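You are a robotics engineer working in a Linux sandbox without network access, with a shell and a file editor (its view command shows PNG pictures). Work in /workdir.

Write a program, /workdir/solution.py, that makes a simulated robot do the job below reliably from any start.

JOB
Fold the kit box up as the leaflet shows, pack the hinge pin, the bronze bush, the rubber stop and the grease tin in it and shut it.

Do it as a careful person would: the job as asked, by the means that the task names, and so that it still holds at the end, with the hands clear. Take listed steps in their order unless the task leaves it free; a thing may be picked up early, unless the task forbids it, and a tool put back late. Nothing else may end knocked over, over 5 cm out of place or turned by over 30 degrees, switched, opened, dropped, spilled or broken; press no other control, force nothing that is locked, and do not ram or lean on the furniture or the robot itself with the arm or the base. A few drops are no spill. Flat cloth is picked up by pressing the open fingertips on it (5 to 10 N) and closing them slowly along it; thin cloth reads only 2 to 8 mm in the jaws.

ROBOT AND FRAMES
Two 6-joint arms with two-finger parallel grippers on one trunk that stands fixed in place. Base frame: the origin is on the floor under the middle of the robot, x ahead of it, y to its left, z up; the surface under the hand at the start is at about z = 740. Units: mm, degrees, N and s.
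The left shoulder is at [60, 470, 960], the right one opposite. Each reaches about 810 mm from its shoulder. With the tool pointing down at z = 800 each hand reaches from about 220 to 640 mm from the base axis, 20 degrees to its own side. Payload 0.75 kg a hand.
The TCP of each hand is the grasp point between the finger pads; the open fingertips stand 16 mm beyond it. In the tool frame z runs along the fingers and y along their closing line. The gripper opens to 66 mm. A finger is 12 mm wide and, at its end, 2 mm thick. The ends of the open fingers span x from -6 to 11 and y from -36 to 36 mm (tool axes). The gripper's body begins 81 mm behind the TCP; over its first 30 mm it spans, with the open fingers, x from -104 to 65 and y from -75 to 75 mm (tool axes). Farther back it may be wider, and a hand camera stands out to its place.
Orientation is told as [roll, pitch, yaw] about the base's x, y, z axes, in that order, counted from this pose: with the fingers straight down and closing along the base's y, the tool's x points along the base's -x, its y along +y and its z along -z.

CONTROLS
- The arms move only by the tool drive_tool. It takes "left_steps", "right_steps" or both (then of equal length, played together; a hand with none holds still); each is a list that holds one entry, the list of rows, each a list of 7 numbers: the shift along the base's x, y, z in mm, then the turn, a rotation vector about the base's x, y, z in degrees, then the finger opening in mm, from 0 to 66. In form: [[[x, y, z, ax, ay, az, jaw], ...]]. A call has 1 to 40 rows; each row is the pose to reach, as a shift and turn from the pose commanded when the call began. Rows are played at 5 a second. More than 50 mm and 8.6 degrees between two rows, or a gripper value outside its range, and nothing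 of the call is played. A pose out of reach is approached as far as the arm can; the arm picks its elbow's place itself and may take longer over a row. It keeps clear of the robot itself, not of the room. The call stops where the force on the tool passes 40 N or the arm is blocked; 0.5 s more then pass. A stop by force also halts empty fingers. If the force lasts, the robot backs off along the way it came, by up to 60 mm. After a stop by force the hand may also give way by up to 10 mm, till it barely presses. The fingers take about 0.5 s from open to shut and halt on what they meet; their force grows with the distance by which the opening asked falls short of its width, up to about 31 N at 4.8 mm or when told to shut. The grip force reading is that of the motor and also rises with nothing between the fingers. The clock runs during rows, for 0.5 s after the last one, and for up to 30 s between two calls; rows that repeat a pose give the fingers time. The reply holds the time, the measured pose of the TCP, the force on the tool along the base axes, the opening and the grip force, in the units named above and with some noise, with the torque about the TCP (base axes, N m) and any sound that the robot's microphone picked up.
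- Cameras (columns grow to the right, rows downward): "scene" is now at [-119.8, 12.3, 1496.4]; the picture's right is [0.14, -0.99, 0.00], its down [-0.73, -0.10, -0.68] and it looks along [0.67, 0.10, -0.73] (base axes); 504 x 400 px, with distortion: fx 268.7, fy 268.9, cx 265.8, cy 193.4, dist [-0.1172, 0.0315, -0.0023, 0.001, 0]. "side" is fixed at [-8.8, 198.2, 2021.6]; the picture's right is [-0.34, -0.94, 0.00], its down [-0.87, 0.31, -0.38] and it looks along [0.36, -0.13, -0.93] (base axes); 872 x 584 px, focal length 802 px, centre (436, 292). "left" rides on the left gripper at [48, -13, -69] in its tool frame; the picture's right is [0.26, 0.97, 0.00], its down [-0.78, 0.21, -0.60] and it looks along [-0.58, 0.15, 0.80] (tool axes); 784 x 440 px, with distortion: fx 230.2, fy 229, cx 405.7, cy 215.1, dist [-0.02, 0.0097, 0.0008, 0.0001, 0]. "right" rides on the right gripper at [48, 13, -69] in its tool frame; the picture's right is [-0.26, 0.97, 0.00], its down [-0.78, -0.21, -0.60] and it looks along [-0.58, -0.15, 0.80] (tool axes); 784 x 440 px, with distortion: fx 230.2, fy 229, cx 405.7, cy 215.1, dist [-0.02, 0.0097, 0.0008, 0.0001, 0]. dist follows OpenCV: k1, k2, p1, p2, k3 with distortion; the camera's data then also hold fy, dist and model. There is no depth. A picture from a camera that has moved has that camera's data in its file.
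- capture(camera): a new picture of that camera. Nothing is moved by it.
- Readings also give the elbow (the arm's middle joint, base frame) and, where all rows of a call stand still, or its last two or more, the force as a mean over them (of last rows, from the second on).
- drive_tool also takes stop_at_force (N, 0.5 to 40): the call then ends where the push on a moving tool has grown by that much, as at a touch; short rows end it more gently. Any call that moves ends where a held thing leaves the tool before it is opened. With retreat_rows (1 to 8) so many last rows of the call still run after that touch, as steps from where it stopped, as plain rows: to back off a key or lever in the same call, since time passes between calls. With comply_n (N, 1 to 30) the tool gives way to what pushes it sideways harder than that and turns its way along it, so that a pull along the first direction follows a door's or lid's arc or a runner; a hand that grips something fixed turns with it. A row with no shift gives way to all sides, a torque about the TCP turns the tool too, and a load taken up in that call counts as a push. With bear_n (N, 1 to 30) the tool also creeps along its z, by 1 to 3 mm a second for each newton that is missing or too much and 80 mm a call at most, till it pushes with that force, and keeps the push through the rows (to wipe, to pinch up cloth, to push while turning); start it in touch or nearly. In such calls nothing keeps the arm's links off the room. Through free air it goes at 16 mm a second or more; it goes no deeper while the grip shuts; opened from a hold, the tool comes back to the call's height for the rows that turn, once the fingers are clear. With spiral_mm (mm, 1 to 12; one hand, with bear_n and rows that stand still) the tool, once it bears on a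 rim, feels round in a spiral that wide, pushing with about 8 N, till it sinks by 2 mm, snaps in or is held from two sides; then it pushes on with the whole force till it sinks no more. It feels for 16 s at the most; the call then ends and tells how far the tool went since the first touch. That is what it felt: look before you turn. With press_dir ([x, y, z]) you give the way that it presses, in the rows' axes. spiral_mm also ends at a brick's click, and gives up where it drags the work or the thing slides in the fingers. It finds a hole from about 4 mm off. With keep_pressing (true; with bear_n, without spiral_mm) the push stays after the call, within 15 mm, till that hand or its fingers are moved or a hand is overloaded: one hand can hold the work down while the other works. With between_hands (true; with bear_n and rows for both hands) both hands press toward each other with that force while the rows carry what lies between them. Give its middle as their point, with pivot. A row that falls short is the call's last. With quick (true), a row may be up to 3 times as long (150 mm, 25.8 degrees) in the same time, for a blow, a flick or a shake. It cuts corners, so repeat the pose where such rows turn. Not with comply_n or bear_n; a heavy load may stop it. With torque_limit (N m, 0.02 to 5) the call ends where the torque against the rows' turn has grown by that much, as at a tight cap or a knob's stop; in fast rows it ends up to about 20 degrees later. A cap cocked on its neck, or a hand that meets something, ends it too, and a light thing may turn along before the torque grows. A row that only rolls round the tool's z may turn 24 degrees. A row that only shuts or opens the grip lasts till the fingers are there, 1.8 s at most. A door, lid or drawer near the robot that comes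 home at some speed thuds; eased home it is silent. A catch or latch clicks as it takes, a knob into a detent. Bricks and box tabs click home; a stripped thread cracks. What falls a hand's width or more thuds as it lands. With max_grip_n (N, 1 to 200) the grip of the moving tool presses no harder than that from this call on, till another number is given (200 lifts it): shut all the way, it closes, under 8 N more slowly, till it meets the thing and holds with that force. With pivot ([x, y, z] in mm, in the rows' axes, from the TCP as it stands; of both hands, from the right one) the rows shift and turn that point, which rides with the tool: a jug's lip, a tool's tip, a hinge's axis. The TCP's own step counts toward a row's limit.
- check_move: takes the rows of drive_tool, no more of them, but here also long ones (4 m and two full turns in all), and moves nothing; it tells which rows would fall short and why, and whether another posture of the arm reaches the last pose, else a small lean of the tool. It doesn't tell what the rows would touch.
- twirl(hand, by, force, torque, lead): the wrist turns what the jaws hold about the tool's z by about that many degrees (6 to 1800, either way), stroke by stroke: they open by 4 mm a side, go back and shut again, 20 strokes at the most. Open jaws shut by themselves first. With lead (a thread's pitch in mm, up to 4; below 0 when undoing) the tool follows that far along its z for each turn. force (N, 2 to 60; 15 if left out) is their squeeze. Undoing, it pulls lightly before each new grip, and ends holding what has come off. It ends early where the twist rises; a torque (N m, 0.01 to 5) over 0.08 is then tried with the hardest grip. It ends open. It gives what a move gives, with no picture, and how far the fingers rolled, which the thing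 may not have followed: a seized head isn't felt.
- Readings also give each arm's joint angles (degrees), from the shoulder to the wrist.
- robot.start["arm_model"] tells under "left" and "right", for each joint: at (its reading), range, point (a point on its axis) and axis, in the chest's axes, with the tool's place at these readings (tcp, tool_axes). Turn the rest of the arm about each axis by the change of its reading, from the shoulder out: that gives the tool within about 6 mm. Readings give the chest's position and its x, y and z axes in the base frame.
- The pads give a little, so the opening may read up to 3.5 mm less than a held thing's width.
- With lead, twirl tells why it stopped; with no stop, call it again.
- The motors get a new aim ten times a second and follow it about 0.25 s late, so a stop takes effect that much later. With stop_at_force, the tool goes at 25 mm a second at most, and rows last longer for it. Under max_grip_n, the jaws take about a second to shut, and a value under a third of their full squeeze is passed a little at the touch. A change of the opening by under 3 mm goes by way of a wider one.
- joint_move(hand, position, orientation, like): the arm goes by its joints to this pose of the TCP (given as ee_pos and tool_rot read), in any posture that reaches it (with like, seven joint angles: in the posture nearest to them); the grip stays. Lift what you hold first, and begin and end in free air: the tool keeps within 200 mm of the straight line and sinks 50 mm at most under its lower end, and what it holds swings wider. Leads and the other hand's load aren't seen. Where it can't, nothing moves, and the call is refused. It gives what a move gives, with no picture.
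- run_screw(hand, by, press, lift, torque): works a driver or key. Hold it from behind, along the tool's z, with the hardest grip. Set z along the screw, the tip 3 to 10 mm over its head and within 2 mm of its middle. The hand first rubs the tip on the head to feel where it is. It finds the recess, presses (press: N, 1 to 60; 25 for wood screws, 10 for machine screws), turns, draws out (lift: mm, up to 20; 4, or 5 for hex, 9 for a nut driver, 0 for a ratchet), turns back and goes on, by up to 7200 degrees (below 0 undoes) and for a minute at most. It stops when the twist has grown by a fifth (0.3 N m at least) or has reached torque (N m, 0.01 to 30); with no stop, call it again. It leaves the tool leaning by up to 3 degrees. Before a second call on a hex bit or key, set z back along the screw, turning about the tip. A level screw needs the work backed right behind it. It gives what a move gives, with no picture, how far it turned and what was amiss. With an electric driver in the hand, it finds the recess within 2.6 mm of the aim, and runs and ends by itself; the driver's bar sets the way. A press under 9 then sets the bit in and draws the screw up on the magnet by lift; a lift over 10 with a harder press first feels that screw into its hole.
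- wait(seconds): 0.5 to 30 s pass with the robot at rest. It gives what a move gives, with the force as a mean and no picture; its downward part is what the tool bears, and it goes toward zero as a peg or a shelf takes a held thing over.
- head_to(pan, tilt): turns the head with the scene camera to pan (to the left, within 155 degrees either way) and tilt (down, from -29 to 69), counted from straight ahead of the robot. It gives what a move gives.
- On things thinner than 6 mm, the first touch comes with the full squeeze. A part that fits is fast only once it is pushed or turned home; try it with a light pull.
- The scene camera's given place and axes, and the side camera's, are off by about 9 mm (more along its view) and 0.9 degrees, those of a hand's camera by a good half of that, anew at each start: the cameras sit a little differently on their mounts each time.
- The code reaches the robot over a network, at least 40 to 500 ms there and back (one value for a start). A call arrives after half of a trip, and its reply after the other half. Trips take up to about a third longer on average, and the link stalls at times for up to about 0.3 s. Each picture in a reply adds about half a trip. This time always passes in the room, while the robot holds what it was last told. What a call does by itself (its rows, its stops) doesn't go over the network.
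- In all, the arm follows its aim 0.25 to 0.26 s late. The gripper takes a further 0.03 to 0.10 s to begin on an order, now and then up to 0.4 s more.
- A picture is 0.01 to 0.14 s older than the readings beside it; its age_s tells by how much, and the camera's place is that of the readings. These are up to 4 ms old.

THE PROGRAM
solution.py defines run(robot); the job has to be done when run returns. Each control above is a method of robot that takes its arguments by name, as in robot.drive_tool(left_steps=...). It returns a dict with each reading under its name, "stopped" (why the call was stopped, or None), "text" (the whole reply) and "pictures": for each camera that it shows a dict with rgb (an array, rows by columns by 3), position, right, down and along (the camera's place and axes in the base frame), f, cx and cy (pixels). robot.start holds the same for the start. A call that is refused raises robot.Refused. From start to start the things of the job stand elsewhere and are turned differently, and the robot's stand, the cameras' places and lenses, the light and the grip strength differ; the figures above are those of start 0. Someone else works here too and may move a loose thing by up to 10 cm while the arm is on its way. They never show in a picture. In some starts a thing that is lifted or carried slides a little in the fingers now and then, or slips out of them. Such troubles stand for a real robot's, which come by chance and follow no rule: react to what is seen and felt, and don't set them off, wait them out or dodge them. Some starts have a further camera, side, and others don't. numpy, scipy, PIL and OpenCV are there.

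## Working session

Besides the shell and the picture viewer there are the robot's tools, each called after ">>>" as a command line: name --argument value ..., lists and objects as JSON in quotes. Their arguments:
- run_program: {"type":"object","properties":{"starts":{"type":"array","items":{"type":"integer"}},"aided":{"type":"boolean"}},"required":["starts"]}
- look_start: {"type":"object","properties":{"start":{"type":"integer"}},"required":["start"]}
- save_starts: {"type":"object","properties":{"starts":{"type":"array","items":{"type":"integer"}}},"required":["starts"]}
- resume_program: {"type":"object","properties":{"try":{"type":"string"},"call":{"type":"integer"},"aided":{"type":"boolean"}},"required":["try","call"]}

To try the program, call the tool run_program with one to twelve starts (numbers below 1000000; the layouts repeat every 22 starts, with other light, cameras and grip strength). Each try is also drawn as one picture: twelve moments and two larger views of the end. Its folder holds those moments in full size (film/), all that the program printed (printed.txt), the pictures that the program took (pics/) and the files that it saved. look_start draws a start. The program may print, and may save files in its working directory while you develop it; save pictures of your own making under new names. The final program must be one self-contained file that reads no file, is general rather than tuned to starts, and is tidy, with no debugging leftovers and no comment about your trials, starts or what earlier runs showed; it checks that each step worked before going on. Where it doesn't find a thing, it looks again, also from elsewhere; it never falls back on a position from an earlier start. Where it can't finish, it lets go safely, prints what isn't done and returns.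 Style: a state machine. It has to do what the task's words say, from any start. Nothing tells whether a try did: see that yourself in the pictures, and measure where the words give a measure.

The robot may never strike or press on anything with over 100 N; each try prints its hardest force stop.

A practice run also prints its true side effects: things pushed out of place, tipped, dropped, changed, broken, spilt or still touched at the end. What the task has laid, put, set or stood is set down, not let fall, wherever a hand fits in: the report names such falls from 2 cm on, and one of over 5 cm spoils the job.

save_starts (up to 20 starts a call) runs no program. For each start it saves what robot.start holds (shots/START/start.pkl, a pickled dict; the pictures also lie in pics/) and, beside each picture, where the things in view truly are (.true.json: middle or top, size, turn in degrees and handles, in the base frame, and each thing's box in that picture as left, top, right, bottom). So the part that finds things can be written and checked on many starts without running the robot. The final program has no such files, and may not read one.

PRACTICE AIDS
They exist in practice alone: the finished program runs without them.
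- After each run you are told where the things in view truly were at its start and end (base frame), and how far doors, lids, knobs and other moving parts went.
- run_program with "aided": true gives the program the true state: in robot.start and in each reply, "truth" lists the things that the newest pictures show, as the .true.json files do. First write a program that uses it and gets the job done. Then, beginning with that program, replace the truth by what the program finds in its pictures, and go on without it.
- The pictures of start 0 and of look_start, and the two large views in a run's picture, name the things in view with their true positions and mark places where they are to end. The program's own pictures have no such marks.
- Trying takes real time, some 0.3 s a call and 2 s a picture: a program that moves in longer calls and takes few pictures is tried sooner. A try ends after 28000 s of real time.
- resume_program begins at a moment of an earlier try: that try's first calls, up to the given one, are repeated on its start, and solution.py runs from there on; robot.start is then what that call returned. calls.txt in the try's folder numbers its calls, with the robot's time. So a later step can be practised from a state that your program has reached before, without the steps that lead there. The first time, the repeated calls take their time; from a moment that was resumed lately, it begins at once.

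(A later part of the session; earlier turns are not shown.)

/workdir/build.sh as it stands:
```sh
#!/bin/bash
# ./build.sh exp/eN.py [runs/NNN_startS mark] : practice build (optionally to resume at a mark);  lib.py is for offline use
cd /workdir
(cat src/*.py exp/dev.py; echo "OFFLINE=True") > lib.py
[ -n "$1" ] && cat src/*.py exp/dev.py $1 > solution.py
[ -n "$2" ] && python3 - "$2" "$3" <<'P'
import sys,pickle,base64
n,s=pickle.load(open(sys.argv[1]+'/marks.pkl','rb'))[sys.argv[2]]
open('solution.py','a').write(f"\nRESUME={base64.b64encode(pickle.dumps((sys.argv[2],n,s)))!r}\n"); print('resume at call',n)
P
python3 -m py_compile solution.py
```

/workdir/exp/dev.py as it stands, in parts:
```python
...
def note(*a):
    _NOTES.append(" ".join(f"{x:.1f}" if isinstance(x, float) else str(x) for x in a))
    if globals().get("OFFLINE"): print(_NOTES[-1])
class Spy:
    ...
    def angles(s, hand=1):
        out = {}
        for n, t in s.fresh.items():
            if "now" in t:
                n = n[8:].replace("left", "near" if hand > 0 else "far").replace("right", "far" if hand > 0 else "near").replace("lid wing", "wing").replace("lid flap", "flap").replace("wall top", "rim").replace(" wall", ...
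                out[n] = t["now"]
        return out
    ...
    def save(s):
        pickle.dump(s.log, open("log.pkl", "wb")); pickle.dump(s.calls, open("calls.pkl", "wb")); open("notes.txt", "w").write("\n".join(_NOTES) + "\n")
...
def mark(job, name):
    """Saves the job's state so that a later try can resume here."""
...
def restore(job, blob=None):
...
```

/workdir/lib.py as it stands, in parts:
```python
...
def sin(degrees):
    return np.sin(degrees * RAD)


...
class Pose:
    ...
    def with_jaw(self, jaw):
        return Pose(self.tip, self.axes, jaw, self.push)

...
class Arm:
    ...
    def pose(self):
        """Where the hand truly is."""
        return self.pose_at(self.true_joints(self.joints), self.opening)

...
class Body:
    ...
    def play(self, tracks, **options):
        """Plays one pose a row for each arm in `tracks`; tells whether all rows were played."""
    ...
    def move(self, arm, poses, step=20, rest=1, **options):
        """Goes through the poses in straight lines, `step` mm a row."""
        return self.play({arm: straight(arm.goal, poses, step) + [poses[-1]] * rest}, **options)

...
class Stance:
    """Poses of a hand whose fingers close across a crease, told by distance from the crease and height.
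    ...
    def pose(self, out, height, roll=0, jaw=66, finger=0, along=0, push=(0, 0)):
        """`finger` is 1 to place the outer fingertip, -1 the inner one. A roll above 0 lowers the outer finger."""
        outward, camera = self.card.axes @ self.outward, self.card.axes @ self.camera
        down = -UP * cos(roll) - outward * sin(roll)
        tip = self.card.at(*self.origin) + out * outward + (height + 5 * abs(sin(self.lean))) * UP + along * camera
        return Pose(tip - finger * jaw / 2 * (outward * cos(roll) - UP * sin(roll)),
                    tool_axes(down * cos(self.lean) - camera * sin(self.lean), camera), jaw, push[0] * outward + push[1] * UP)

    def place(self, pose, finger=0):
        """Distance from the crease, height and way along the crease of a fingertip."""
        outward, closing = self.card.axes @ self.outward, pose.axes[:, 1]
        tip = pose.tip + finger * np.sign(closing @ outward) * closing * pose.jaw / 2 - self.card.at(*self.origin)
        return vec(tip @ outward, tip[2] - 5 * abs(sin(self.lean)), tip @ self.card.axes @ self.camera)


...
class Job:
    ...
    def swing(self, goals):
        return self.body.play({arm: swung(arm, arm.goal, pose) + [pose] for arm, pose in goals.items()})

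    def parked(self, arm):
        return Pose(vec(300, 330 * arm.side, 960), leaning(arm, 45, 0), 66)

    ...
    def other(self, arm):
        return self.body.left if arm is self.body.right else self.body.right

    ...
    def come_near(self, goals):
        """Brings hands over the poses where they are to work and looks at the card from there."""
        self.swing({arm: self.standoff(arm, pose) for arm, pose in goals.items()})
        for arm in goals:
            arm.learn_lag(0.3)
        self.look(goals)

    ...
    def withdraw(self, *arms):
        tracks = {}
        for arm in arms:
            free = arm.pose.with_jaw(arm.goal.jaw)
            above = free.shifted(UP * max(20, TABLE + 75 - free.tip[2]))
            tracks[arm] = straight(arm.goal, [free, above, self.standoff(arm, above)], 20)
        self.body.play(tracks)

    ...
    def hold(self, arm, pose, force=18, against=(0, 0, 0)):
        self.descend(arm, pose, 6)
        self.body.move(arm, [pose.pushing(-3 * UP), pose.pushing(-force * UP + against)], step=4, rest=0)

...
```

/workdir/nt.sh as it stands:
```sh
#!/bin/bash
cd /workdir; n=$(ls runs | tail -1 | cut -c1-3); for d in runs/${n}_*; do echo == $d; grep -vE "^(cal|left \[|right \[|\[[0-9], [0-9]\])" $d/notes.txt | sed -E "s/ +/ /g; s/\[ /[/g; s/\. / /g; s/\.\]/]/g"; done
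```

>>> run_program --starts '[13,7,10,6]' --aided true

```text
start 13: the program ran to its end; ended at 214 s after 162 calls; force stops 0; side effects: none; picture: runs/019_start13/film.png
truly, at the start (base frame, mm): kit box middle [455.0, -109.0, 741.0], turned 5.0 degrees; hinge pin middle [421.0, -362.0, 750.0], turned 17.0 degrees; kit box inside top [455.0, -108.0, 743.0], turned 5.0 degrees; bronze bush middle [277.0, -309.0, 750.0], turned -140.0 degrees; rubber stop middle [362.0, 298.0, 750.0], turned -116.0 degrees; grease tin middle [318.0, 422.0, 750.0], turned -96.0 degrees; kit box left lid wing middle [331.0, 80.0, 741.0], turned to 0.0 degrees (shut 90.0, open 0.0); kit box lid middle [436.0, 87.0, 741.0], turned to 0.0 degrees (shut 90.0, open 0.0); kit box left back ear middle [330.0, -20.0, 741.0], turned to 0.0 degrees (shut 90.0, open 0.0); kit box lid flap middle [427.0, 178.0, 741.0], turned to 0.0 degrees (shut 90.0, open 0.0); kit box left front ear middle [349.0, -223.0, 741.0], turned to -0.0 degrees (shut 90.0, open 0.0); kit box back wall middle [445.0, -9.0, 741.0], turned to -0.0 degrees (shut 90.0, open 0.0); kit box left side middle [339.0, -121.0, 741.0], turned to 0.0 degrees (shut 90.0, open 0.0); kit box front wall middle [465.0, -210.0, 741.0], turned to -0.0 degrees (shut 90.0, open 0.0); kit box wall top middle [467.0, -238.0, 741.0], turned to -0.0 degrees (shut 90.0, open 0.0); kit box inner wall middle [470.0, -265.0, 741.0], turned to 0.0 degrees (shut 90.0, open 0.0)
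truly, at the end (base frame, mm): kit box middle [431.0, -60.0, 742.0], turned 0.0 degrees; hinge pin middle [421.0, -362.0, 750.0], turned 17.0 degrees; kit box inside top [431.0, -58.0, 743.0], turned 0.0 degrees; bronze bush middle [277.0, -309.0, 750.0], turned -140.0 degrees; rubber stop middle [362.0, 298.0, 750.0], turned -116.0 degrees; grease tin middle [318.0, 422.0, 750.0], turned -96.0 degrees; kit box lid flap middle [431.0, 228.0, 749.0], turned to 22.6 degrees (shut 90.0, open 0.0); kit box lid middle [431.0, 138.0, 741.0], turned to 0.1 degrees (shut 90.0, open 0.0); kit box right lid wing middle [535.0, 141.0, 749.0], turned to 23.3 degrees (shut 90.0, open 0.0); kit box left lid wing middle [326.0, 141.0, 742.0], turned to 0.4 degrees (shut 90.0, open 0.0); kit box back wall middle [431.0, 42.0, 742.0], turned to -0.1 degrees (shut 90.0, open 0.0); kit box left back ear middle [316.0, 41.0, 749.0], turned to 0.0 degrees (shut 90.0, open 0.0); kit box right back ear middle [547.0, 41.0, 746.0], turned to 0.2 degrees (shut 90.0, open 0.0); kit box left front ear middle [316.0, -162.0, 749.0], turned to 0.0 degrees (shut 90.0, open 0.0); kit box inner wall middle [431.0, -216.0, 745.0], turned to 7.8 degrees (shut 90.0, open 0.0); kit box wall top middle [431.0, -189.0, 742.0], turned to 1.1 degrees (shut 90.0, open 0.0)
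truly, parts that move: kit box left lid wing turns from 90 (shut) to 0 (open) degrees: 0 at the start, 0 to 0.8 on the way, 0.4 at the end; kit box lid turns from 90 (shut) to 0 (open) degrees: 0 at the start, -0.2 to 0.1 on the way, 0.1 at the end; kit box left back ear turns from 90 (shut) to 0 (open) degrees: 0 at the start, 0 to 0.1 on the way, 0 at the end; kit box lid flap turns from 90 (shut) to 0 (open) degrees: 0 at the start, 0 to 51.8 on the way, 22.6 at the end; kit box left front ear turns from 90 (shut) to 0 (open) degrees: -0 at the start, -0 to 0.1 on the way, 0 at the end; kit box back wall turns from 90 (shut) to 0 (open) degrees: -0 at the start, -0.1 to 0.2 on the way, -0.1 at the end; kit box left side turns from 90 (shut) to 0 (open) degrees: 0 at the start, 0 to 28.3 on the way, 17 at the end; kit box front wall turns from 90 (shut) to 0 (open) degrees: -0 at the start, -0.2 to 0.3 on the way, -0 at the end

start 7: the program ran to its end; ended at 269 s after 177 calls; force stops 0; side effects: none; picture: runs/019_start7/film.png
truly, at the start (base frame, mm): kit box middle [432.0, -84.0, 741.0], turned -1.0 degrees; hinge pin middle [478.0, -337.0, 750.0], turned 81.0 degrees; kit box inside top [432.0, -82.0, 743.0], turned -1.0 degrees; bronze bush middle [440.0, -486.0, 750.0], turned -165.0 degrees; rubber stop middle [397.0, 404.0, 750.0], turned -94.0 degrees; grease tin middle [635.0, 325.0, 750.0], turned -130.0 degrees; kit box wall top middle [431.0, -213.0, 741.0], turned to -0.0 degrees (shut 90.0, open 0.0); kit box front wall middle [431.0, -185.0, 741.0], turned to -0.0 degrees (shut 90.0, open 0.0); kit box inner wall middle [430.0, -241.0, 741.0], turned to -0.0 degrees (shut 90.0, open 0.0); kit box left front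 ear middle [315.0, -185.0, 741.0], turned to -0.0 degrees (shut 90.0, open 0.0); kit box left lid wing middle [329.0, 118.0, 741.0], turned to 0.0 degrees (shut 90.0, open 0.0); kit box right front ear middle [547.0, -188.0, 741.0], turned to -0.0 degrees (shut 90.0, open 0.0); kit box left side middle [316.0, -83.0, 741.0], turned to 0.0 degrees (shut 90.0, open 0.0); kit box lid middle [435.0, 113.0, 741.0], turned to 0.0 degrees (shut 90.0, open 0.0); kit box left back ear middle [317.0, 18.0, 741.0], turned to 0.0 degrees (shut 90.0, open 0.0); kit box right side middle [548.0, -86.0, 741.0], turned to 0.0 degrees (shut 90.0, open 0.0)
truly, at the end (base frame, mm): kit box middle [427.0, -60.0, 742.0], turned -1.0 degrees; hinge pin middle [478.0, -337.0, 750.0], turned 81.0 degrees; kit box inside top [427.0, -59.0, 743.0], turned -1.0 degrees; bronze bush middle [440.0, -486.0, 750.0], turned -165.0 degrees; rubber stop middle [397.0, 404.0, 750.0], turned -94.0 degrees; grease tin middle [635.0, 325.0, 750.0], turned -130.0 degrees; kit box lid flap middle [433.0, 226.0, 750.0], turned to 25.5 degrees (shut 90.0, open 0.0); kit box lid middle [431.0, 137.0, 741.0], turned to 0.1 degrees (shut 90.0, open 0.0); kit box right lid wing middle [536.0, 138.0, 742.0], turned to 0.2 degrees (shut 90.0, open 0.0); kit box left lid wing middle [325.0, 142.0, 742.0], turned to 1.0 degrees (shut 90.0, open 0.0); kit box back wall middle [429.0, 41.0, 742.0], turned to -0.1 degrees (shut 90.0, open 0.0); kit box right back ear middle [545.0, 38.0, 742.0], turned to 0.4 degrees (shut 90.0, open 0.0); kit box left back ear middle [313.0, 43.0, 742.0], turned to 0.0 degrees (shut 90.0, open 0.0); kit box inner wall middle [424.0, -217.0, 746.0], turned to 7.6 degrees (shut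 90.0, open 0.0); kit box left front ear middle [309.0, -161.0, 742.0], turned to 0.1 degrees (shut 90.0, open 0.0); kit box wall top middle [424.0, -190.0, 742.0], turned to 2.8 degrees (shut 90.0, open 0.0)
truly, parts that move: kit box wall top turns from 90 (shut) to 0 (open) degrees: -0 at the start, -0 to 17.4 on the way, 2.8 at the end; kit box front wall turns from 90 (shut) to 0 (open) degrees: -0 at the start, -0.2 to -0 on the way, -0 at the end; kit box inner wall turns from 90 (shut) to 0 (open) degrees: -0 at the start, -0 to 27.1 on the way, 7.6 at the end; kit box left front ear turns from 90 (shut) to 0 (open) degrees: -0 at the start, -0 to 0.1 on the way, 0.1 at the end; kit box left lid wing turns from 90 (shut) to 0 (open) degrees: 0 at the start, 0 to 1 on the way, 1 at the end; kit box right front ear turns from 90 (shut) to 0 (open) degrees: -0 at the start, -0 to 0.1 on the way, 0.1 at the end; kit box left side turns from 90 (shut) to 0 (open) degrees: 0 at the start, 0 to 0.4 on the way, 0.4 at the end; kit box lid turns from 90 (shut) to 0 (open) degrees: 0 at the start, -0.1 to 0.1 on the way, 0.1 at the end

start 10: the program ran to its end; ended at 282 s after 190 calls; force stops 0; side effects: none; picture: runs/019_start10/film.png
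truly, at the start (base frame, mm): kit box middle [398.0, -78.0, 741.0], turned -6.0 degrees; hinge pin middle [347.0, -432.0, 750.0], turned -134.0 degrees; kit box inside top [398.0, -76.0, 743.0], turned -6.0 degrees; bronze bush middle [675.0, -194.0, 750.0], turned -173.0 degrees; rubber stop middle [344.0, 301.0, 750.0], turned -116.0 degrees; grease tin middle [472.0, 345.0, 750.0], turned 21.0 degrees; kit box left lid wing middle [314.0, 132.0, 741.0], turned to 0.0 degrees (shut 90.0, open 0.0); kit box lid middle [419.0, 118.0, 741.0], turned to 0.0 degrees (shut 90.0, open 0.0); kit box left back ear middle [293.0, 34.0, 741.0], turned to 0.0 degrees (shut 90.0, open 0.0); kit box back wall middle [409.0, 23.0, 741.0], turned to -0.0 degrees (shut 90.0, open 0.0); kit box lid flap middle [428.0, 209.0, 741.0], turned to 0.0 degrees (shut 90.0, open 0.0); kit box left front ear middle [272.0, -168.0, 741.0], turned to -0.0 degrees (shut 90.0, open 0.0); kit box front wall middle [388.0, -179.0, 741.0], turned to -0.0 degrees (shut 90.0, open 0.0); kit box wall top middle [385.0, -206.0, 741.0], turned to -0.0 degrees (shut 90.0, open 0.0); kit box left side middle [283.0, -66.0, 741.0], turned to 0.0 degrees (shut 90.0, open 0.0); kit box inner wall middle [382.0, -234.0, 741.0], turned to -0.0 degrees (shut 90.0, open 0.0)
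truly, at the end (base frame, mm): kit box middle [419.0, -46.0, 742.0], turned -5.0 degrees; hinge pin middle [347.0, -432.0, 750.0], turned -134.0 degrees; kit box inside top [419.0, -44.0, 743.0], turned -5.0 degrees; bronze bush middle [675.0, -194.0, 750.0], turned -173.0 degrees; rubber stop middle [344.0, 301.0, 750.0], turned -116.0 degrees; grease tin middle [472.0, 345.0, 750.0], turned 21.0 degrees; kit box lid flap middle [445.0, 241.0, 749.0], turned to 20.5 degrees (shut 90.0, open 0.0); kit box lid middle [437.0, 151.0, 741.0], turned to 0.1 degrees (shut 90.0, open 0.0); kit box right lid wing middle [542.0, 144.0, 745.0], turned to 10.4 degrees (shut 90.0, open 0.0); kit box left lid wing middle [332.0, 163.0, 742.0], turned to 0.8 degrees (shut 90.0, open 0.0); kit box back wall middle [428.0, 55.0, 742.0], turned to -0.1 degrees (shut 90.0, open 0.0); kit box right back ear middle [543.0, 44.0, 742.0], turned to 0.3 degrees (shut 90.0, open 0.0); kit box left back ear middle [313.0, 65.0, 747.0], turned to 0.1 degrees (shut 90.0, open 0.0); kit box inner wall middle [404.0, -201.0, 747.0], turned to 9.2 degrees (shut 90.0, open 0.0); kit box left front ear middle [294.0, -137.0, 747.0], turned to -0.1 degrees (shut 90.0, open 0.0); kit box wall top middle [407.0, -174.0, 742.0], turned to 3.2 degrees (shut 90.0, open 0.0)
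truly, parts that move: kit box left lid wing turns from 90 (shut) to 0 (open) degrees: 0 at the start, 0 to 0.8 on the way, 0.8 at the end; kit box lid turns from 90 (shut) to 0 (open) degrees: 0 at the start, 0 to 0.1 on the way, 0.1 at the end; kit box left back ear turns from 90 (shut) to 0 (open) degrees: 0 at the start, 0 to 0.2 on the way, 0.1 at the end; kit box back wall turns from 90 (shut) to 0 (open) degrees: -0 at the start, -0.1 to 0.1 on the way, -0.1 at the end; kit box lid flap turns from 90 (shut) to 0 (open) degrees: 0 at the start, 0 to 49.8 on the way, 20.5 at the end; kit box left front ear turns from 90 (shut) to 0 (open) degrees: -0 at the start, -0.1 to -0 on the way, -0.1 at the end; kit box front wall turns from 90 (shut) to 0 (open) degrees: -0 at the start, -0.1 to 0.1 on the way, -0 at the end; kit box wall top turns from 90 (shut) to 0 (open) degrees: -0 at the start, -0 to 18 on the way, 3.2 at the end

start 6: the program ran to its end; ended at 230 s after 161 calls; force stops 0; side effects: none; picture: runs/019_start6/film.png
truly, at the start (base frame, mm): kit box middle [396.0, 7.0, 741.0], turned 164.0 degrees; hinge pin middle [366.0, -354.0, 750.0], turned -101.0 degrees; kit box inside top [395.0, 6.0, 743.0], turned 164.0 degrees; bronze bush middle [542.0, -301.0, 750.0], turned 166.0 degrees; rubber stop middle [563.0, 367.0, 750.0], turned -109.0 degrees; grease tin middle [372.0, 304.0, 750.0], turned 146.0 degrees; kit box right front ear middle [312.0, 137.0, 741.0], turned to -0.0 degrees (shut 90.0, open 0.0); kit box lid middle [342.0, -183.0, 741.0], turned to 0.0 degrees (shut 90.0, open 0.0); kit box left lid wing middle [443.0, -214.0, 741.0], turned to 0.0 degrees (shut 90.0, open 0.0); kit box back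 wall middle [368.0, -90.0, 741.0], turned to -0.0 degrees (shut 90.0, open 0.0); kit box right side middle [284.0, 39.0, 741.0], turned to -0.0 degrees (shut 90.0, open 0.0); kit box front wall middle [423.0, 105.0, 741.0], turned to -0.0 degrees (shut 90.0, open 0.0); kit box wall top middle [431.0, 132.0, 741.0], turned to -0.0 degrees (shut 90.0, open 0.0); kit box lid flap middle [317.0, -271.0, 741.0], turned to 0.0 degrees (shut 90.0, open 0.0); kit box inner wall middle [438.0, 158.0, 741.0], turned to 0.0 degrees (shut 90.0, open 0.0); kit box left back ear middle [480.0, -121.0, 741.0], turned to 0.0 degrees (shut 90.0, open 0.0)
truly, at the end (base frame, mm): kit box middle [433.0, 54.0, 742.0], turned -178.0 degrees; hinge pin middle [366.0, -354.0, 750.0], turned -101.0 degrees; kit box inside top [433.0, 52.0, 743.0], turned -178.0 degrees; bronze bush middle [542.0, -301.0, 750.0], turned 166.0 degrees; rubber stop middle [563.0, 367.0, 750.0], turned -109.0 degrees; grease tin middle [372.0, 304.0, 750.0], turned 146.0 degrees; kit box lid flap middle [443.0, -234.0, 749.0], turned to 20.3 degrees (shut 90.0, open 0.0); kit box lid middle [440.0, -144.0, 741.0], turned to 0.0 degrees (shut 90.0, open 0.0); kit box right lid wing middle [336.0, -151.0, 748.0], turned to 21.8 degrees (shut 90.0, open 0.0); kit box left lid wing middle [546.0, -143.0, 744.0], turned to 7.5 degrees (shut 90.0, open 0.0); kit box back wall middle [437.0, -48.0, 742.0], turned to -0.0 degrees (shut 90.0, open 0.0); kit box right back ear middle [322.0, -51.0, 749.0], turned to 0.1 degrees (shut 90.0, open 0.0); kit box left back ear middle [552.0, -43.0, 745.0], turned to 0.2 degrees (shut 90.0, open 0.0); kit box right front ear middle [314.0, 152.0, 749.0], turned to -0.0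 degrees (shut 90.0, open 0.0); kit box inner wall middle [427.0, 209.0, 747.0], turned to 9.1 degrees (shut 90.0, open 0.0); kit box wall top middle [428.0, 183.0, 742.0], turned to 2.9 degrees (shut 90.0, open 0.0)
truly, parts that move: kit box right front ear turns from 90 (shut) to 0 (open) degrees: -0 at the start, -0 to -0 on the way, -0 at the end; kit box lid turns from 90 (shut) to 0 (open) degrees: 0 at the start, 0 to 0 on the way, 0 at the end; kit box left lid wing turns from 90 (shut) to 0 (open) degrees: 0 at the start, 0 to 7.5 on the way, 7.5 at the end; kit box back wall turns from 90 (shut) to 0 (open) degrees: -0 at the start, -0.1 to 0.1 on the way, -0 at the end; kit box right side turns from 90 (shut) to 0 (open) degrees: -0 at the start, -0 to 39.1 on the way, 18.1 at the end; kit box front wall turns from 90 (shut) to 0 (open) degrees: -0 at the start, -0.2 to 0.3 on the way, -0 at the end; kit box wall top turns from 90 (shut) to 0 (open) degrees: -0 at the start, -0 to 18 on the way, 2.9 at the end; kit box lid flap turns from 90 (shut) to 0 (open) degrees: 0 at the start, 0 to 49.8 on the way, 20.3 at the end
```

```bash
cd /workdir; ./nt.sh | cut -c1-200
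```

```text
== runs/019_start10
near side 10 3 |+8 -9 dh-1.9 F17 |-0 -8 dh-1.8 F18 |-25 -8 dh21.3 F15 => 1
near side 10 3 |+6 -11 dh-2.0 F19 |-0 -10 dh-1.7 F18 |-22 -10 dh24.1 F13 => 14
far side 13 3 |+2 -14 dh-2.4 F21 |-1 -11 dh-2.2 F11 |-26 -9 dh20.9 F3 => 0
far side 13 3 |+3 -13 dh-2.2 F20 |-1 -10 dh-1.9 F12 |-24 -7 dh21.2 F6 => 0
inner 10 6 |+5 -15 dh-2.3 F22 |+2 -15 dh-2.1 F21 |-11 -17 dh29.3 F21 => 5
inner 10 6 |+5 -14 dh-2.3 F22 |+2 -14 dh-2.0 F20 |-12 -15 dh28.7 F19 => 9
near wing 10 3 |+5 -19 dh-2.1 F23 |-0 -19 dh-1.8 F20 |-27 -18 dh20.9 F12 => 0
near wing 10 3 |+7 -18 dh-2.4 F22 |+0 -18 dh-2.0 F21 |-27 -18 dh20.6 F13 => 1
far wing 13 3 |+3 -21 dh-2.4 F19 |+1 -20 dh-1.9 F12 |-27 -19 dh21.1 F5 => 6
far wing 13 3 |+3 -21 dh-2.1 F20 |-2 -19 dh-1.8 F13 |-26 -17 dh21.1 F6 => 10
flap 10 6 |+5 -21 dh-2.1 F20 |-1 -21 dh-2.0 F20 |-29 -23 dh19.2 F14 => 0
flap 10 6 |+3 -22 dh-2.6 F22 |-1 -22 dh-2.2 F22 |-16 -23 dh27.2 F20 => 20
== drag2 @190 t=281.5 #190 box 419,-46,-5 fw=10 flap=20 inner=9 rim=3
== runs/019_start13
near side 13 3 |+5 -11 dh-2.4 F22 |-2 -11 dh-2.3 F24 |-29 -11 dh20.7 F15 => 2
near side 13 3 |+3 -13 dh-2.4 F21 |-2 -13 dh-2.4 F22 |-18 -9 dh26.3 F14 => 17
far side 10 6 |+3 -13 dh-2.1 F20 |+1 -13 dh-2.0 F12 |-29 -16 dh20.1 F10 => 0
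far side 10 6 |+4 -13 dh-2.2 F20 |+1 -12 dh-2.0 F14 |-19 -15 dh25.1 F12 => 11
inner 10 3 |+6 -14 dh-2.7 F23 |+0 -14 dh-2.5 F21 |-14 -16 dh30.5 F23 => 8
near wing 13 3 |+6 -19 dh-2.2 F21 |-0 -18 dh-2.0 F19 |-25 -17 dh21.7 F14 => 0
near wing 13 3 |+5 -20 dh-2.3 F22 |-0 -19 dh-1.8 F22 |-26 -17 dh20.8 F11 => 0
far wing 10 6 |+3 -22 dh-2.2 F22 |+2 -20 dh-2.1 F11 |-27 -23 dh20.3 F11 => 6
far wing 10 6 |+4 -21 dh-2.4 F22 |+1 -19 dh-2.1 F10 |-22 -19 dh21.8 F11 => 23
flap 10 3 |+4 -21 dh-2.3 F19 |+0 -21 dh-2.2 F18 |-16 -19 dh28.3 F16 => 23
== drag2 @162 t=213.4 #162 box 431,-60,0 fw=23 flap=23 inner=8
== runs/019_start6
near side 10 3 |+4 -12 dh-2.3 F23 |-1 -12 dh-2.2 F22 |-15 -5 dh26.9 F17 => 18
far side 13 3 |+2 -14 dh-2.5 F22 |+0 -12 dh-2.2 F13 |-28 -12 dh21.1 F11 => 4
far side 13 3 |+3 -12 dh-2.4 F22 |-0 -10 dh-2.2 F14 |-25 -8 dh20.7 F11 => 9
inner 10 6 |+4 -16 dh-2.3 F24 |-0 -16 dh-2.3 F24 |-13 -17 dh28.8 F22 => 5
inner 10 6 |+2 -17 dh-2.7 F23 |-1 -16 dh-2.4 F23 |-14 -18 dh28.4 F22 => 9
near wing 10 3 |+6 -18 dh-2.3 F19 |-1 -18 dh-1.9 F19 |-26 -18 dh21.2 F14 => 0
near wing 10 3 |+4 -20 dh-2.5 F16 |-1 -19 dh-2.0 F20 |-18 -21 dh28.5 F18 => 22
far wing 13 3 |+2 -22 dh-2.2 F19 |+0 -22 dh-1.9 F12 |-31 -23 dh20.6 F9 => 8
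flap 10 6 |+5 -21 dh-2.1 F19 |+1 -21 dh-2.1 F19 |-14 -22 dh27.9 F20 => 20
== drag2 @161 t=229.1 #161 box 433,54,-178 fw=8 flap=20 inner=9 nw=22 rim=3
== runs/019_start7
near side 13 3 |+4 -12 dh-2.4 F19 |-1 -11 dh-2.2 F19 |-27 -10 dh21.6 F12 => 0
near side 13 3 |+5 -12 dh-2.4 F24 |-1 -11 dh-2.2 F22 |-27 -10 dh21.3 F13 => 0
far side 10 6 |+4 -12 dh-2.3 F24 |+2 -10 dh-1.9 F14 |-25 -12 dh20.2 F12 => 0
far side 10 6 |+5 -11 dh-2.0 F21 |+0 -10 dh-2.1 F13 |-26 -13 dh20.3 F12 => 0
inner 10 3 |+4 -16 dh-2.4 F23 |+1 -15 dh-2.3 F22 |-13 -14 dh31.0 F22 => 8
near wing 13 3 |+6 -19 dh-2.1 F21 |-0 -17 dh-1.8 F23 |-25 -17 dh21.4 F15 => 0
near wing 13 3 |+5 -20 dh-1.9 F17 |+0 -18 dh-1.7 F17 |-25 -17 dh21.3 F11 => 1
far wing 10 6 |+3 -21 dh-2.2 F19 |-0 -21 dh-1.8 F11 |-29 -23 dh19.1 F8 => 0
far wing 10 6 |+4 -21 dh-2.3 F20 |+0 -19 dh-2.0 F12 |-27 -22 dh20.0 F11 => 0
flap 10 3 |+5 -20 dh-2.2 F23 |+0 -20 dh-2.1 F23 |-26 -19 dh21.7 F13 => 5
flap 10 3 |+4 -21 dh-2.4 F22 |+0 -21 dh-2.3 F22 |-17 -20 dh28.2 F18 => 26
== drag2 @177 t=268.3 #177 box 427,-60,-1 flap=26 inner=8 rim=3
```

```bash
cd /workdir; cat > exp/e12.py <<'E'
def run(robot):
    j=Job(Spy(robot)); b=j.body
    try:
        restore(j); arm=j.front_arm; j.swing({j.lid_arm:j.parked(j.lid_arm)}); name='near side'
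        st=Stance(j.card,name,-15,-V,5); inner=st.panel.depth-62
        def pinch(roll,span,force): return st.pose(inner,3.5,roll,span,-1,push=(0,-force))
        def ang():
            j.robot.capture(camera=arm.name); return SPY.angles(j.card.hand).get(name,np.nan)
        def tell():
            o,i=st.place(arm.pose,1),st.place(arm.pose,-1); a=SPY.angles(j.card.hand).get(name,np.nan)
            return f"| j{arm.opening:.1f} i{i[1]:.1f} o{o[1]:.1f} e{49.5*sin(a):.1f} g{SPY.last[arm.name+'_finger_force']:.0f}"
        j.come_near({arm:pinch(2,66,0)})
        for level,grip in ((2,10),(3,10),(4,10),(3,5),(3,7),(3,16),(2,5),(3,25)):
            j.look([arm]); j.hold(arm,pinch(level,66,0),19); t=tell()
            b.play({arm:[pinch(level,62,19).with_jaw(40)]*6},max_grip_n=grip); t+=tell(); span=arm.opening
            for r in (1,-1,-4,-7,-7,-7):
                b.play({arm:[pinch(r,span,19).with_jaw(40)]}); t+=tell()
            note(level,grip,t)
            b.move(arm,[arm.pose.with_jaw(arm.opening+6)],max_grip_n=200); j.withdraw(arm)
    except Exception: note(traceback.format_exc(limit=-4)[-300:])
    finally: SPY.save()
E
./build.sh exp/e12.py runs/019_start7 drag2
```

```text
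resume at call 177
```

>>> resume_program --try "019_start7" --call 177 --aided true

```text
start 7: the program ran to its end; ended at 414 s after 115 calls; force stops 0; side effects: none; picture: runs/020_start7/film.png
truly, at the start (base frame, mm): kit box middle [432.0, -84.0, 741.0], turned -1.0 degrees; hinge pin middle [478.0, -337.0, 750.0], turned 81.0 degrees; kit box inside top [432.0, -82.0, 743.0], turned -1.0 degrees; bronze bush middle [440.0, -486.0, 750.0], turned -165.0 degrees; rubber stop middle [397.0, 404.0, 750.0], turned -94.0 degrees; grease tin middle [635.0, 325.0, 750.0], turned -130.0 degrees; kit box wall top middle [431.0, -213.0, 741.0], turned to -0.0 degrees (shut 90.0, open 0.0); kit box front wall middle [431.0, -185.0, 741.0], turned to -0.0 degrees (shut 90.0, open 0.0); kit box inner wall middle [430.0, -241.0, 741.0], turned to -0.0 degrees (shut 90.0, open 0.0); kit box left front ear middle [315.0, -185.0, 741.0], turned to -0.0 degrees (shut 90.0, open 0.0); kit box left lid wing middle [329.0, 118.0, 741.0], turned to 0.0 degrees (shut 90.0, open 0.0); kit box right front ear middle [547.0, -188.0, 741.0], turned to -0.0 degrees (shut 90.0, open 0.0); kit box left side middle [316.0, -83.0, 741.0], turned to 0.0 degrees (shut 90.0, open 0.0); kit box lid middle [435.0, 113.0, 741.0], turned to 0.0 degrees (shut 90.0, open 0.0); kit box left back ear middle [317.0, 18.0, 741.0], turned to 0.0 degrees (shut 90.0, open 0.0); kit box right side middle [548.0, -86.0, 741.0], turned to 0.0 degrees (shut 90.0, open 0.0)
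truly, at the end (base frame, mm): kit box middle [440.0, -54.0, 741.0], turned -1.0 degrees; hinge pin middle [478.0, -337.0, 750.0], turned 81.0 degrees; kit box inside top [440.0, -53.0, 743.0], turned -1.0 degrees; bronze bush middle [440.0, -486.0, 750.0], turned -165.0 degrees; rubber stop middle [397.0, 404.0, 750.0], turned -94.0 degrees; grease tin middle [635.0, 325.0, 750.0], turned -130.0 degrees; kit box left front ear middle [321.0, -154.0, 742.0], turned to 0.2 degrees (shut 90.0, open 0.0); kit box left side middle [323.0, -51.0, 742.0], turned to 1.1 degrees (shut 90.0, open 0.0); kit box front wall middle [437.0, -156.0, 742.0], turned to 0.1 degrees (shut 90.0, open 0.0); kit box wall top middle [436.0, -183.0, 742.0], turned to 3.0 degrees (shut 90.0, open 0.0); kit box inner wall middle [436.0, -210.0, 746.0], turned to 7.6 degrees (shut 90.0, open 0.0); kit box left back ear middle [326.0, 49.0, 742.0], turned to 0.0 degrees (shut 90.0, open 0.0); kit box back wall middle [442.0, 47.0, 742.0], turned to 0.1 degrees (shut 90.0, open 0.0); kit box right front ear middle [553.0, -160.0, 742.0], turned to 0.1 degrees (shut 90.0, open 0.0); kit box right side middle [556.0, -57.0, 742.0], turned to 0.3 degrees (shut 90.0, open 0.0); kit box lid flap middle [447.0, 232.0, 750.0], turned to 25.4 degrees (shut 90.0, open 0.0)
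truly, parts that move: kit box wall top turns from 90 (shut) to 0 (open) degrees: -0 at the start, -0 to 17.4 on the way, 3 at the end; kit box front wall turns from 90 (shut) to 0 (open) degrees: -0 at the start, -0.2 to 0.2 on the way, 0.1 at the end; kit box inner wall turns from 90 (shut) to 0 (open) degrees: -0 at the start, -0 to 27.1 on the way, 7.6 at the end; kit box left front ear turns from 90 (shut) to 0 (open) degrees: -0 at the start, -0 to 0.2 on the way, 0.2 at the end; kit box left lid wing turns from 90 (shut) to 0 (open) degrees: 0 at the start, 0 to 1 on the way, 0.9 at the end; kit box right front ear turns from 90 (shut) to 0 (open) degrees: -0 at the start, -0 to 0.1 on the way, 0.1 at the end; kit box left side turns from 90 (shut) to 0 (open) degrees: 0 at the start, 0 to 14.5 on the way, 1.1 at the end; kit box lid turns from 90 (shut) to 0 (open) degrees: 0 at the start, -0.2 to 0.1 on the way, -0.2 at the end
```

```bash
cd /workdir; ./nt.sh | cut -c1-300
```

```text
== runs/020_start7
2 10 | j65.9 i2.9 o0.5 e0.3 g1| j59.8 i2.9 o0.6 e0.4 g10| j59.7 i2.8 o1.8 e1.7 g9| j59.7 i3.1 o3.9 e3.6 g9| j59.5 i3.0 o6.9 e6.7 g9| j59.3 i3.1 o10.0 e9.9 g8| j59.3 i3.2 o10.2 e9.9 g8| j59.3 i3.2 o10.2 e10.0 g8
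3 10 | j65.7 i3.1 o-0.5 e0.9 g1| j59.5 i2.9 o-0.1 e1.0 g9| j59.4 i2.9 o2.0 e3.2 g9| j59.3 i2.8 o3.8 e5.1 g8| j59.1 i3.1 o7.2 e8.2 g8| j58.8 i3.2 o10.2 e11.3 g10| j58.8 i3.2 o10.2 e11.3 g9| j58.8 i3.2 o10.2 e11.3 g9
4 10 | j65.0 i2.9 o-1.9 e0.5 g1| j60.1 i3.0 o-1.4 e0.8 g8| j59.8 i3.0 o1.6 e3.9 g8| j59.5 i3.2 o4.1 e6.3 g10| j59.5 i3.1 o6.8 e9.2 g9| j59.3 i3.4 o10.2 e12.2 g8| j59.3 i3.4 o10.2 e12.3 g8| j59.3 i3.3 o10.2 e12.4 g8
3 5 | j65.4 i3.1 o-0.3 e0.9 g1| j59.5 i3.0 o-0.2 e1.0 g7| j59.4 i2.9 o1.8 e3.4 g6| j59.3 i3.2 o4.0 e5.3 g6| j59.1 i3.1 o7.2 e8.7 g6| j58.9 i3.1 o10.1 e11.6 g6| j58.9 i3.0 o10.2 e11.6 g5| j58.9 i3.0 o10.2 e11.6 g5
3 7 | j65.3 i3.0 o-0.5 e1.0 g1| j59.5 i2.9 o0.1 e1.0 g6| j59.5 i3.2 o2.2 e3.0 g6| j59.5 i3.2 o4.1 e4.8 g6| j59.3 i3.0 o7.0 e8.2 g5| j59.1 i3.1 o10.0 e11.1 g4| j59.1 i3.1 o10.2 e11.2 g4| j59.1 i3.1 o10.2 e11.2 g4
3 16 | j65.3 i3.0 o-0.3 e1.1 g0| j58.8 i2.9 o-0.2 e1.0 g17| j58.8 i2.8 o2.1 e3.5 g16| j58.6 i3.1 o4.4 e5.6 g15| j58.4 i3.0 o7.3 e8.8 g14| j58.2 i3.1 o10.1 e11.6 g14| j58.1 i3.0 o10.2 e11.6 g14| j58.1 i3.0 o10.2 e11.6 g14
2 5 | j64.1 i3.1 o1.0 e1.1 g0| j56.9 i3.0 o1.0 e1.1 g7| j56.9 i3.0 o2.3 e2.4 g6| j56.8 i2.9 o4.0 e4.3 g6| j56.7 i3.1 o7.1 e7.3 g5| j56.6 i3.0 o9.7 e10.0 g5| j56.6 i3.0 o9.7 e10.0 g5| j56.6 i2.9 o9.7 e10.0 g5
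3 25 | j65.5 i3.1 o-0.4 e1.5 g0| j56.8 i3.1 o0.3 e2.2 g22| j51.5 i3.1 o2.7 e4.9 g23| j51.4 i2.9 o4.1 e6.5 g22| j50.1 i3.0 o6.7 e9.1 g18| j46.7 i2.8 o8.6 e11.1 g22| j46.7 i2.8 o8.7 e11.2 g23| j46.7 i2.9 o8.8 e11.2 g22
```

```bash
cd /workdir; cat > exp/e12.py <<'E'
def run(robot):
    j=Job(Spy(robot)); b=j.body
    try:
      restore(j)
      for arm,name,along,cam,lean,grip in ((j.lid_arm,'near wing',15,V,5,6),(j.lid_arm,'far wing',15,V,20,10),(j.front_arm,'near side',-15,-V,5,10),(j.front_arm,'far side',-25,-V,25,6)):
        j.swing({j.other(arm):j.parked(j.other(arm))})
        st=Stance(j.card,name,along,cam,lean); D=st.panel.depth; inner=D-62
        def pinch(roll,span,force): return st.pose(inner,3.5,roll,span,-1,push=(0,-force))
        def tell():
            o,i=st.place(arm.pose,1),st.place(arm.pose,-1); a=SPY.angles(j.card.hand).get(name,np.nan)
            return f"| a{a:.0f} j{arm.opening:.1f} s{o[1]-i[1]+3-D*sin(a):.1f} l{o[2]-i[2]:.0f} g{SPY.last[arm.name+'_finger_force']:.0f} F{arm.force[2]:.0f}"
        j.come_near({arm:pinch(2,66,0)}); level=3
        j.hold(arm,pinch(level,66,0),19); t=tell()
        b.play({arm:[pinch(level,62,19).with_jaw(30)]*6},max_grip_n=grip); t+=tell()
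        for r in np.r_[1,-1:-38:-3]:
            b.play({arm:[pinch(r,arm.opening,19).with_jaw(30)]}); t+=tell()
        note(name,grip,t)
        b.move(arm,[arm.pose.with_jaw(arm.opening+6)],max_grip_n=200); j.withdraw(arm)
      j.look(b.arms); mark(j,'drag2')
    except Exception: note(traceback.format_exc(limit=-4)[-300:])
    finally: SPY.save()
E
./build.sh exp/e12.py runs/019_start7 drag2
```

```text
resume at call 177
```

>>> resume_program --try "019_start7" --call 177 --aided true

```text
start 7: the program ran to its end; ended at 394 s after 95 calls; force stops 0; side effects: none; picture: runs/021_start7/film.png
truly, at the start (base frame, mm): kit box middle [432.0, -84.0, 741.0], turned -1.0 degrees; hinge pin middle [478.0, -337.0, 750.0], turned 81.0 degrees; kit box inside top [432.0, -82.0, 743.0], turned -1.0 degrees; bronze bush middle [440.0, -486.0, 750.0], turned -165.0 degrees; rubber stop middle [397.0, 404.0, 750.0], turned -94.0 degrees; grease tin middle [635.0, 325.0, 750.0], turned -130.0 degrees; kit box wall top middle [431.0, -213.0, 741.0], turned to -0.0 degrees (shut 90.0, open 0.0); kit box front wall middle [431.0, -185.0, 741.0], turned to -0.0 degrees (shut 90.0, open 0.0); kit box inner wall middle [430.0, -241.0, 741.0], turned to -0.0 degrees (shut 90.0, open 0.0); kit box left front ear middle [315.0, -185.0, 741.0], turned to -0.0 degrees (shut 90.0, open 0.0); kit box left lid wing middle [329.0, 118.0, 741.0], turned to 0.0 degrees (shut 90.0, open 0.0); kit box right front ear middle [547.0, -188.0, 741.0], turned to -0.0 degrees (shut 90.0, open 0.0); kit box left side middle [316.0, -83.0, 741.0], turned to 0.0 degrees (shut 90.0, open 0.0); kit box lid middle [435.0, 113.0, 741.0], turned to 0.0 degrees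 (shut 90.0, open 0.0); kit box left back ear middle [317.0, 18.0, 741.0], turned to 0.0 degrees (shut 90.0, open 0.0); kit box right side middle [548.0, -86.0, 741.0], turned to 0.0 degrees (shut 90.0, open 0.0)
truly, at the end (base frame, mm): kit box middle [428.0, -59.0, 741.0], turned -2.0 degrees; hinge pin middle [478.0, -337.0, 750.0], turned 81.0 degrees; kit box inside top [428.0, -57.0, 743.0], turned -2.0 degrees; bronze bush middle [440.0, -486.0, 750.0], turned -165.0 degrees; rubber stop middle [397.0, 404.0, 750.0], turned -94.0 degrees; grease tin middle [635.0, 325.0, 750.0], turned -130.0 degrees; kit box right front ear middle [541.0, -164.0, 742.0], turned to 0.1 degrees (shut 90.0, open 0.0); kit box right side middle [544.0, -62.0, 742.0], turned to 0.2 degrees (shut 90.0, open 0.0); kit box front wall middle [425.0, -160.0, 742.0], turned to 0.0 degrees (shut 90.0, open 0.0); kit box wall top middle [424.0, -188.0, 742.0], turned to 2.9 degrees (shut 90.0, open 0.0); kit box inner wall middle [424.0, -215.0, 746.0], turned to 7.6 degrees (shut 90.0, open 0.0); kit box right back ear middle [547.0, 39.0, 742.0], turned to 0.3 degrees (shut 90.0, open 0.0); kit box left front ear middle [311.0, -158.0, 750.0], turned to 0.1 degrees (shut 90.0, open 0.0); kit box back wall middle [431.0, 43.0, 742.0], turned to 0.0 degrees (shut 90.0, open 0.0); kit box left side middle [314.0, -55.0, 750.0], turned to 20.4 degrees (shut 90.0, open 0.0); kit box lid flap middle [437.0, 228.0, 750.0], turned to 25.4 degrees (shut 90.0, open 0.0)
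truly, parts that move: kit box wall top turns from 90 (shut) to 0 (open) degrees: -0 at the start, -0 to 2.9 on the way, 2.9 at the end; kit box front wall turns from 90 (shut) to 0 (open) degrees: -0 at the start, -0 to 0.1 on the way, 0 at the end; kit box inner wall turns from 90 (shut) to 0 (open) degrees: -0 at the start, -0 to 7.6 on the way, 7.6 at the end; kit box left front ear turns from 90 (shut) to 0 (open) degrees: -0 at the start, -0 to 0.1 on the way, 0.1 at the end; kit box left lid wing turns from 90 (shut) to 0 (open) degrees: 0 at the start, 0 to 14.1 on the way, 0.5 at the end; kit box right front ear turns from 90 (shut) to 0 (open) degrees: -0 at the start, -0 to 0.1 on the way, 0.1 at the end; kit box left side turns from 90 (shut) to 0 (open) degrees: 0 at the start, 0 to 45.6 on the way, 20.4 at the end; kit box lid turns from 90 (shut) to 0 (open) degrees: 0 at the start, -0.1 to 0.1 on the way, -0.1 at the end
```

```bash
cd /workdir; ./nt.sh | cut -c1-700
```

```text
== runs/021_start7
near wing 6 | a1 j65.9 s-0.9 l0 g0 F21| a1 j59.0 s-0.4 l0 g6 F21| a4 j58.9 s-0.4 l0 g6 F20| a7 j58.8 s-0.5 l0 g6 F22| a10 j58.5 s-0.4 l0 g5 F23| a14 j58.2 s0.2 l0 g4 F24| a0 j40.4 s9.4 l-0 g0 F18| a0 j30.6 s9.6 l-0 g0 F20| a0 j28.1 s10.7 l0 g0 F25| a0 j27.6 s11.9 l0 g0 F27| a0 j27.4 s13.2 l0 g0 F28| a0 j27.3 s14.3 l0 g0 F27| a0 j27.2 s15.4 l-0 g0 F26| a0 j27.0 s16.4 l0 g0 F28| a0 j26.7 s17.5 l0 g0 F29| a0 j26.7 s18.6 l0 g0 F28
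far wing 10 | a0 j65.3 s-0.0 l-1 g0 F21| a0 j56.0 s0.8 l-0 g8 F12| a2 j53.8 s0.9 l0 g8 F12| a4 j53.8 s0.8 l1 g7 F12| a8 j53.6 s0.7 l1 g9 F12| a11 j53.4 s0.6 l1 g9 F12| a0 j36.7 s8.3 l-0 g0 F20| a0 j29.6 s9.1 l0 g0 F15| a0 j29.2 s10.4 l0 g0 F12| a0 j29.2 s11.7 l0 g0 F12| a0 j29.2 s13.0 l0 g0 F12| a0 j29.0 s14.4 l0 g0 F13| a0 j28.9 s15.7 l0 g0 F12| a0 j28.9 s16.9 l0 g0 F14| a0 j29.2 s18.1 l0 g0 F19| a0 j28.3 s19.2 l0 g0 F15
near side 10 | a0 j66.0 s-0.9 l0 g1 F21| a0 j59.5 s-0.7 l0 g9 F23| a3 j59.4 s-0.9 l0 g9 F23| a6 j59.3 s-0.8 l0 g9 F23| a9 j59.1 s-1.0 l0 g8 F22| a13 j58.8 s-1.0 l0 g9 F23| a16 j58.6 s-1.2 l0 g8 F24| a20 j58.2 s-1.2 l0 g10 F26| a24 j58.0 s-1.2 l0 g8 F25| a27 j57.6 s-1.4 l0 g8 F25| a31 j57.2 s-1.6 l0 g8 F25| a34 j56.8 s-1.6 l0 g9 F24| a38 j56.4 s-1.6 l0 g8 F26| a41 j54.9 s-1.7 l1 g8 F26| a44 j54.1 s-1.8 l1 g7 F27| a46 j51.4 s-1.9 l1 g8 F26
far side 6 | a0 j65.4 s-0.8 l-1 g0 F25| a0 j59.3 s0.5 l-1 g4 F12| a1 j58.8 s0.8 l0 g6 F12| a3 j58.6 s0.8 l1 g6 F12| a7 j58.5 s0.6 l1 g6 F13| a10 j58.4 s0.6 l1 g5 F13| a13 j58.2 s0.6 l1 g4 F13| a0 j53.2 s13.4 l0 g0 F14| a0 j36.3 s11.6 l-0 g0 F19| a0 j29.2 s11.6 l0 g0 F14| a0 j28.9 s13.0 l0 g0 F13| a0 j28.7 s14.2 l0 g0 F13| a0 j28.6 s15.6 l0 g0 F14| a0 j28.5 s16.8 l0 g0 F14| a0 j28.5 s18.0 l0 g0 F16| a0 j29.1 s19.9 l1 g0 F14
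== drag2 @272 t=392.7 #272 box 428,-59,-2 flap=25 inner=8 ns=20 rim=3
```

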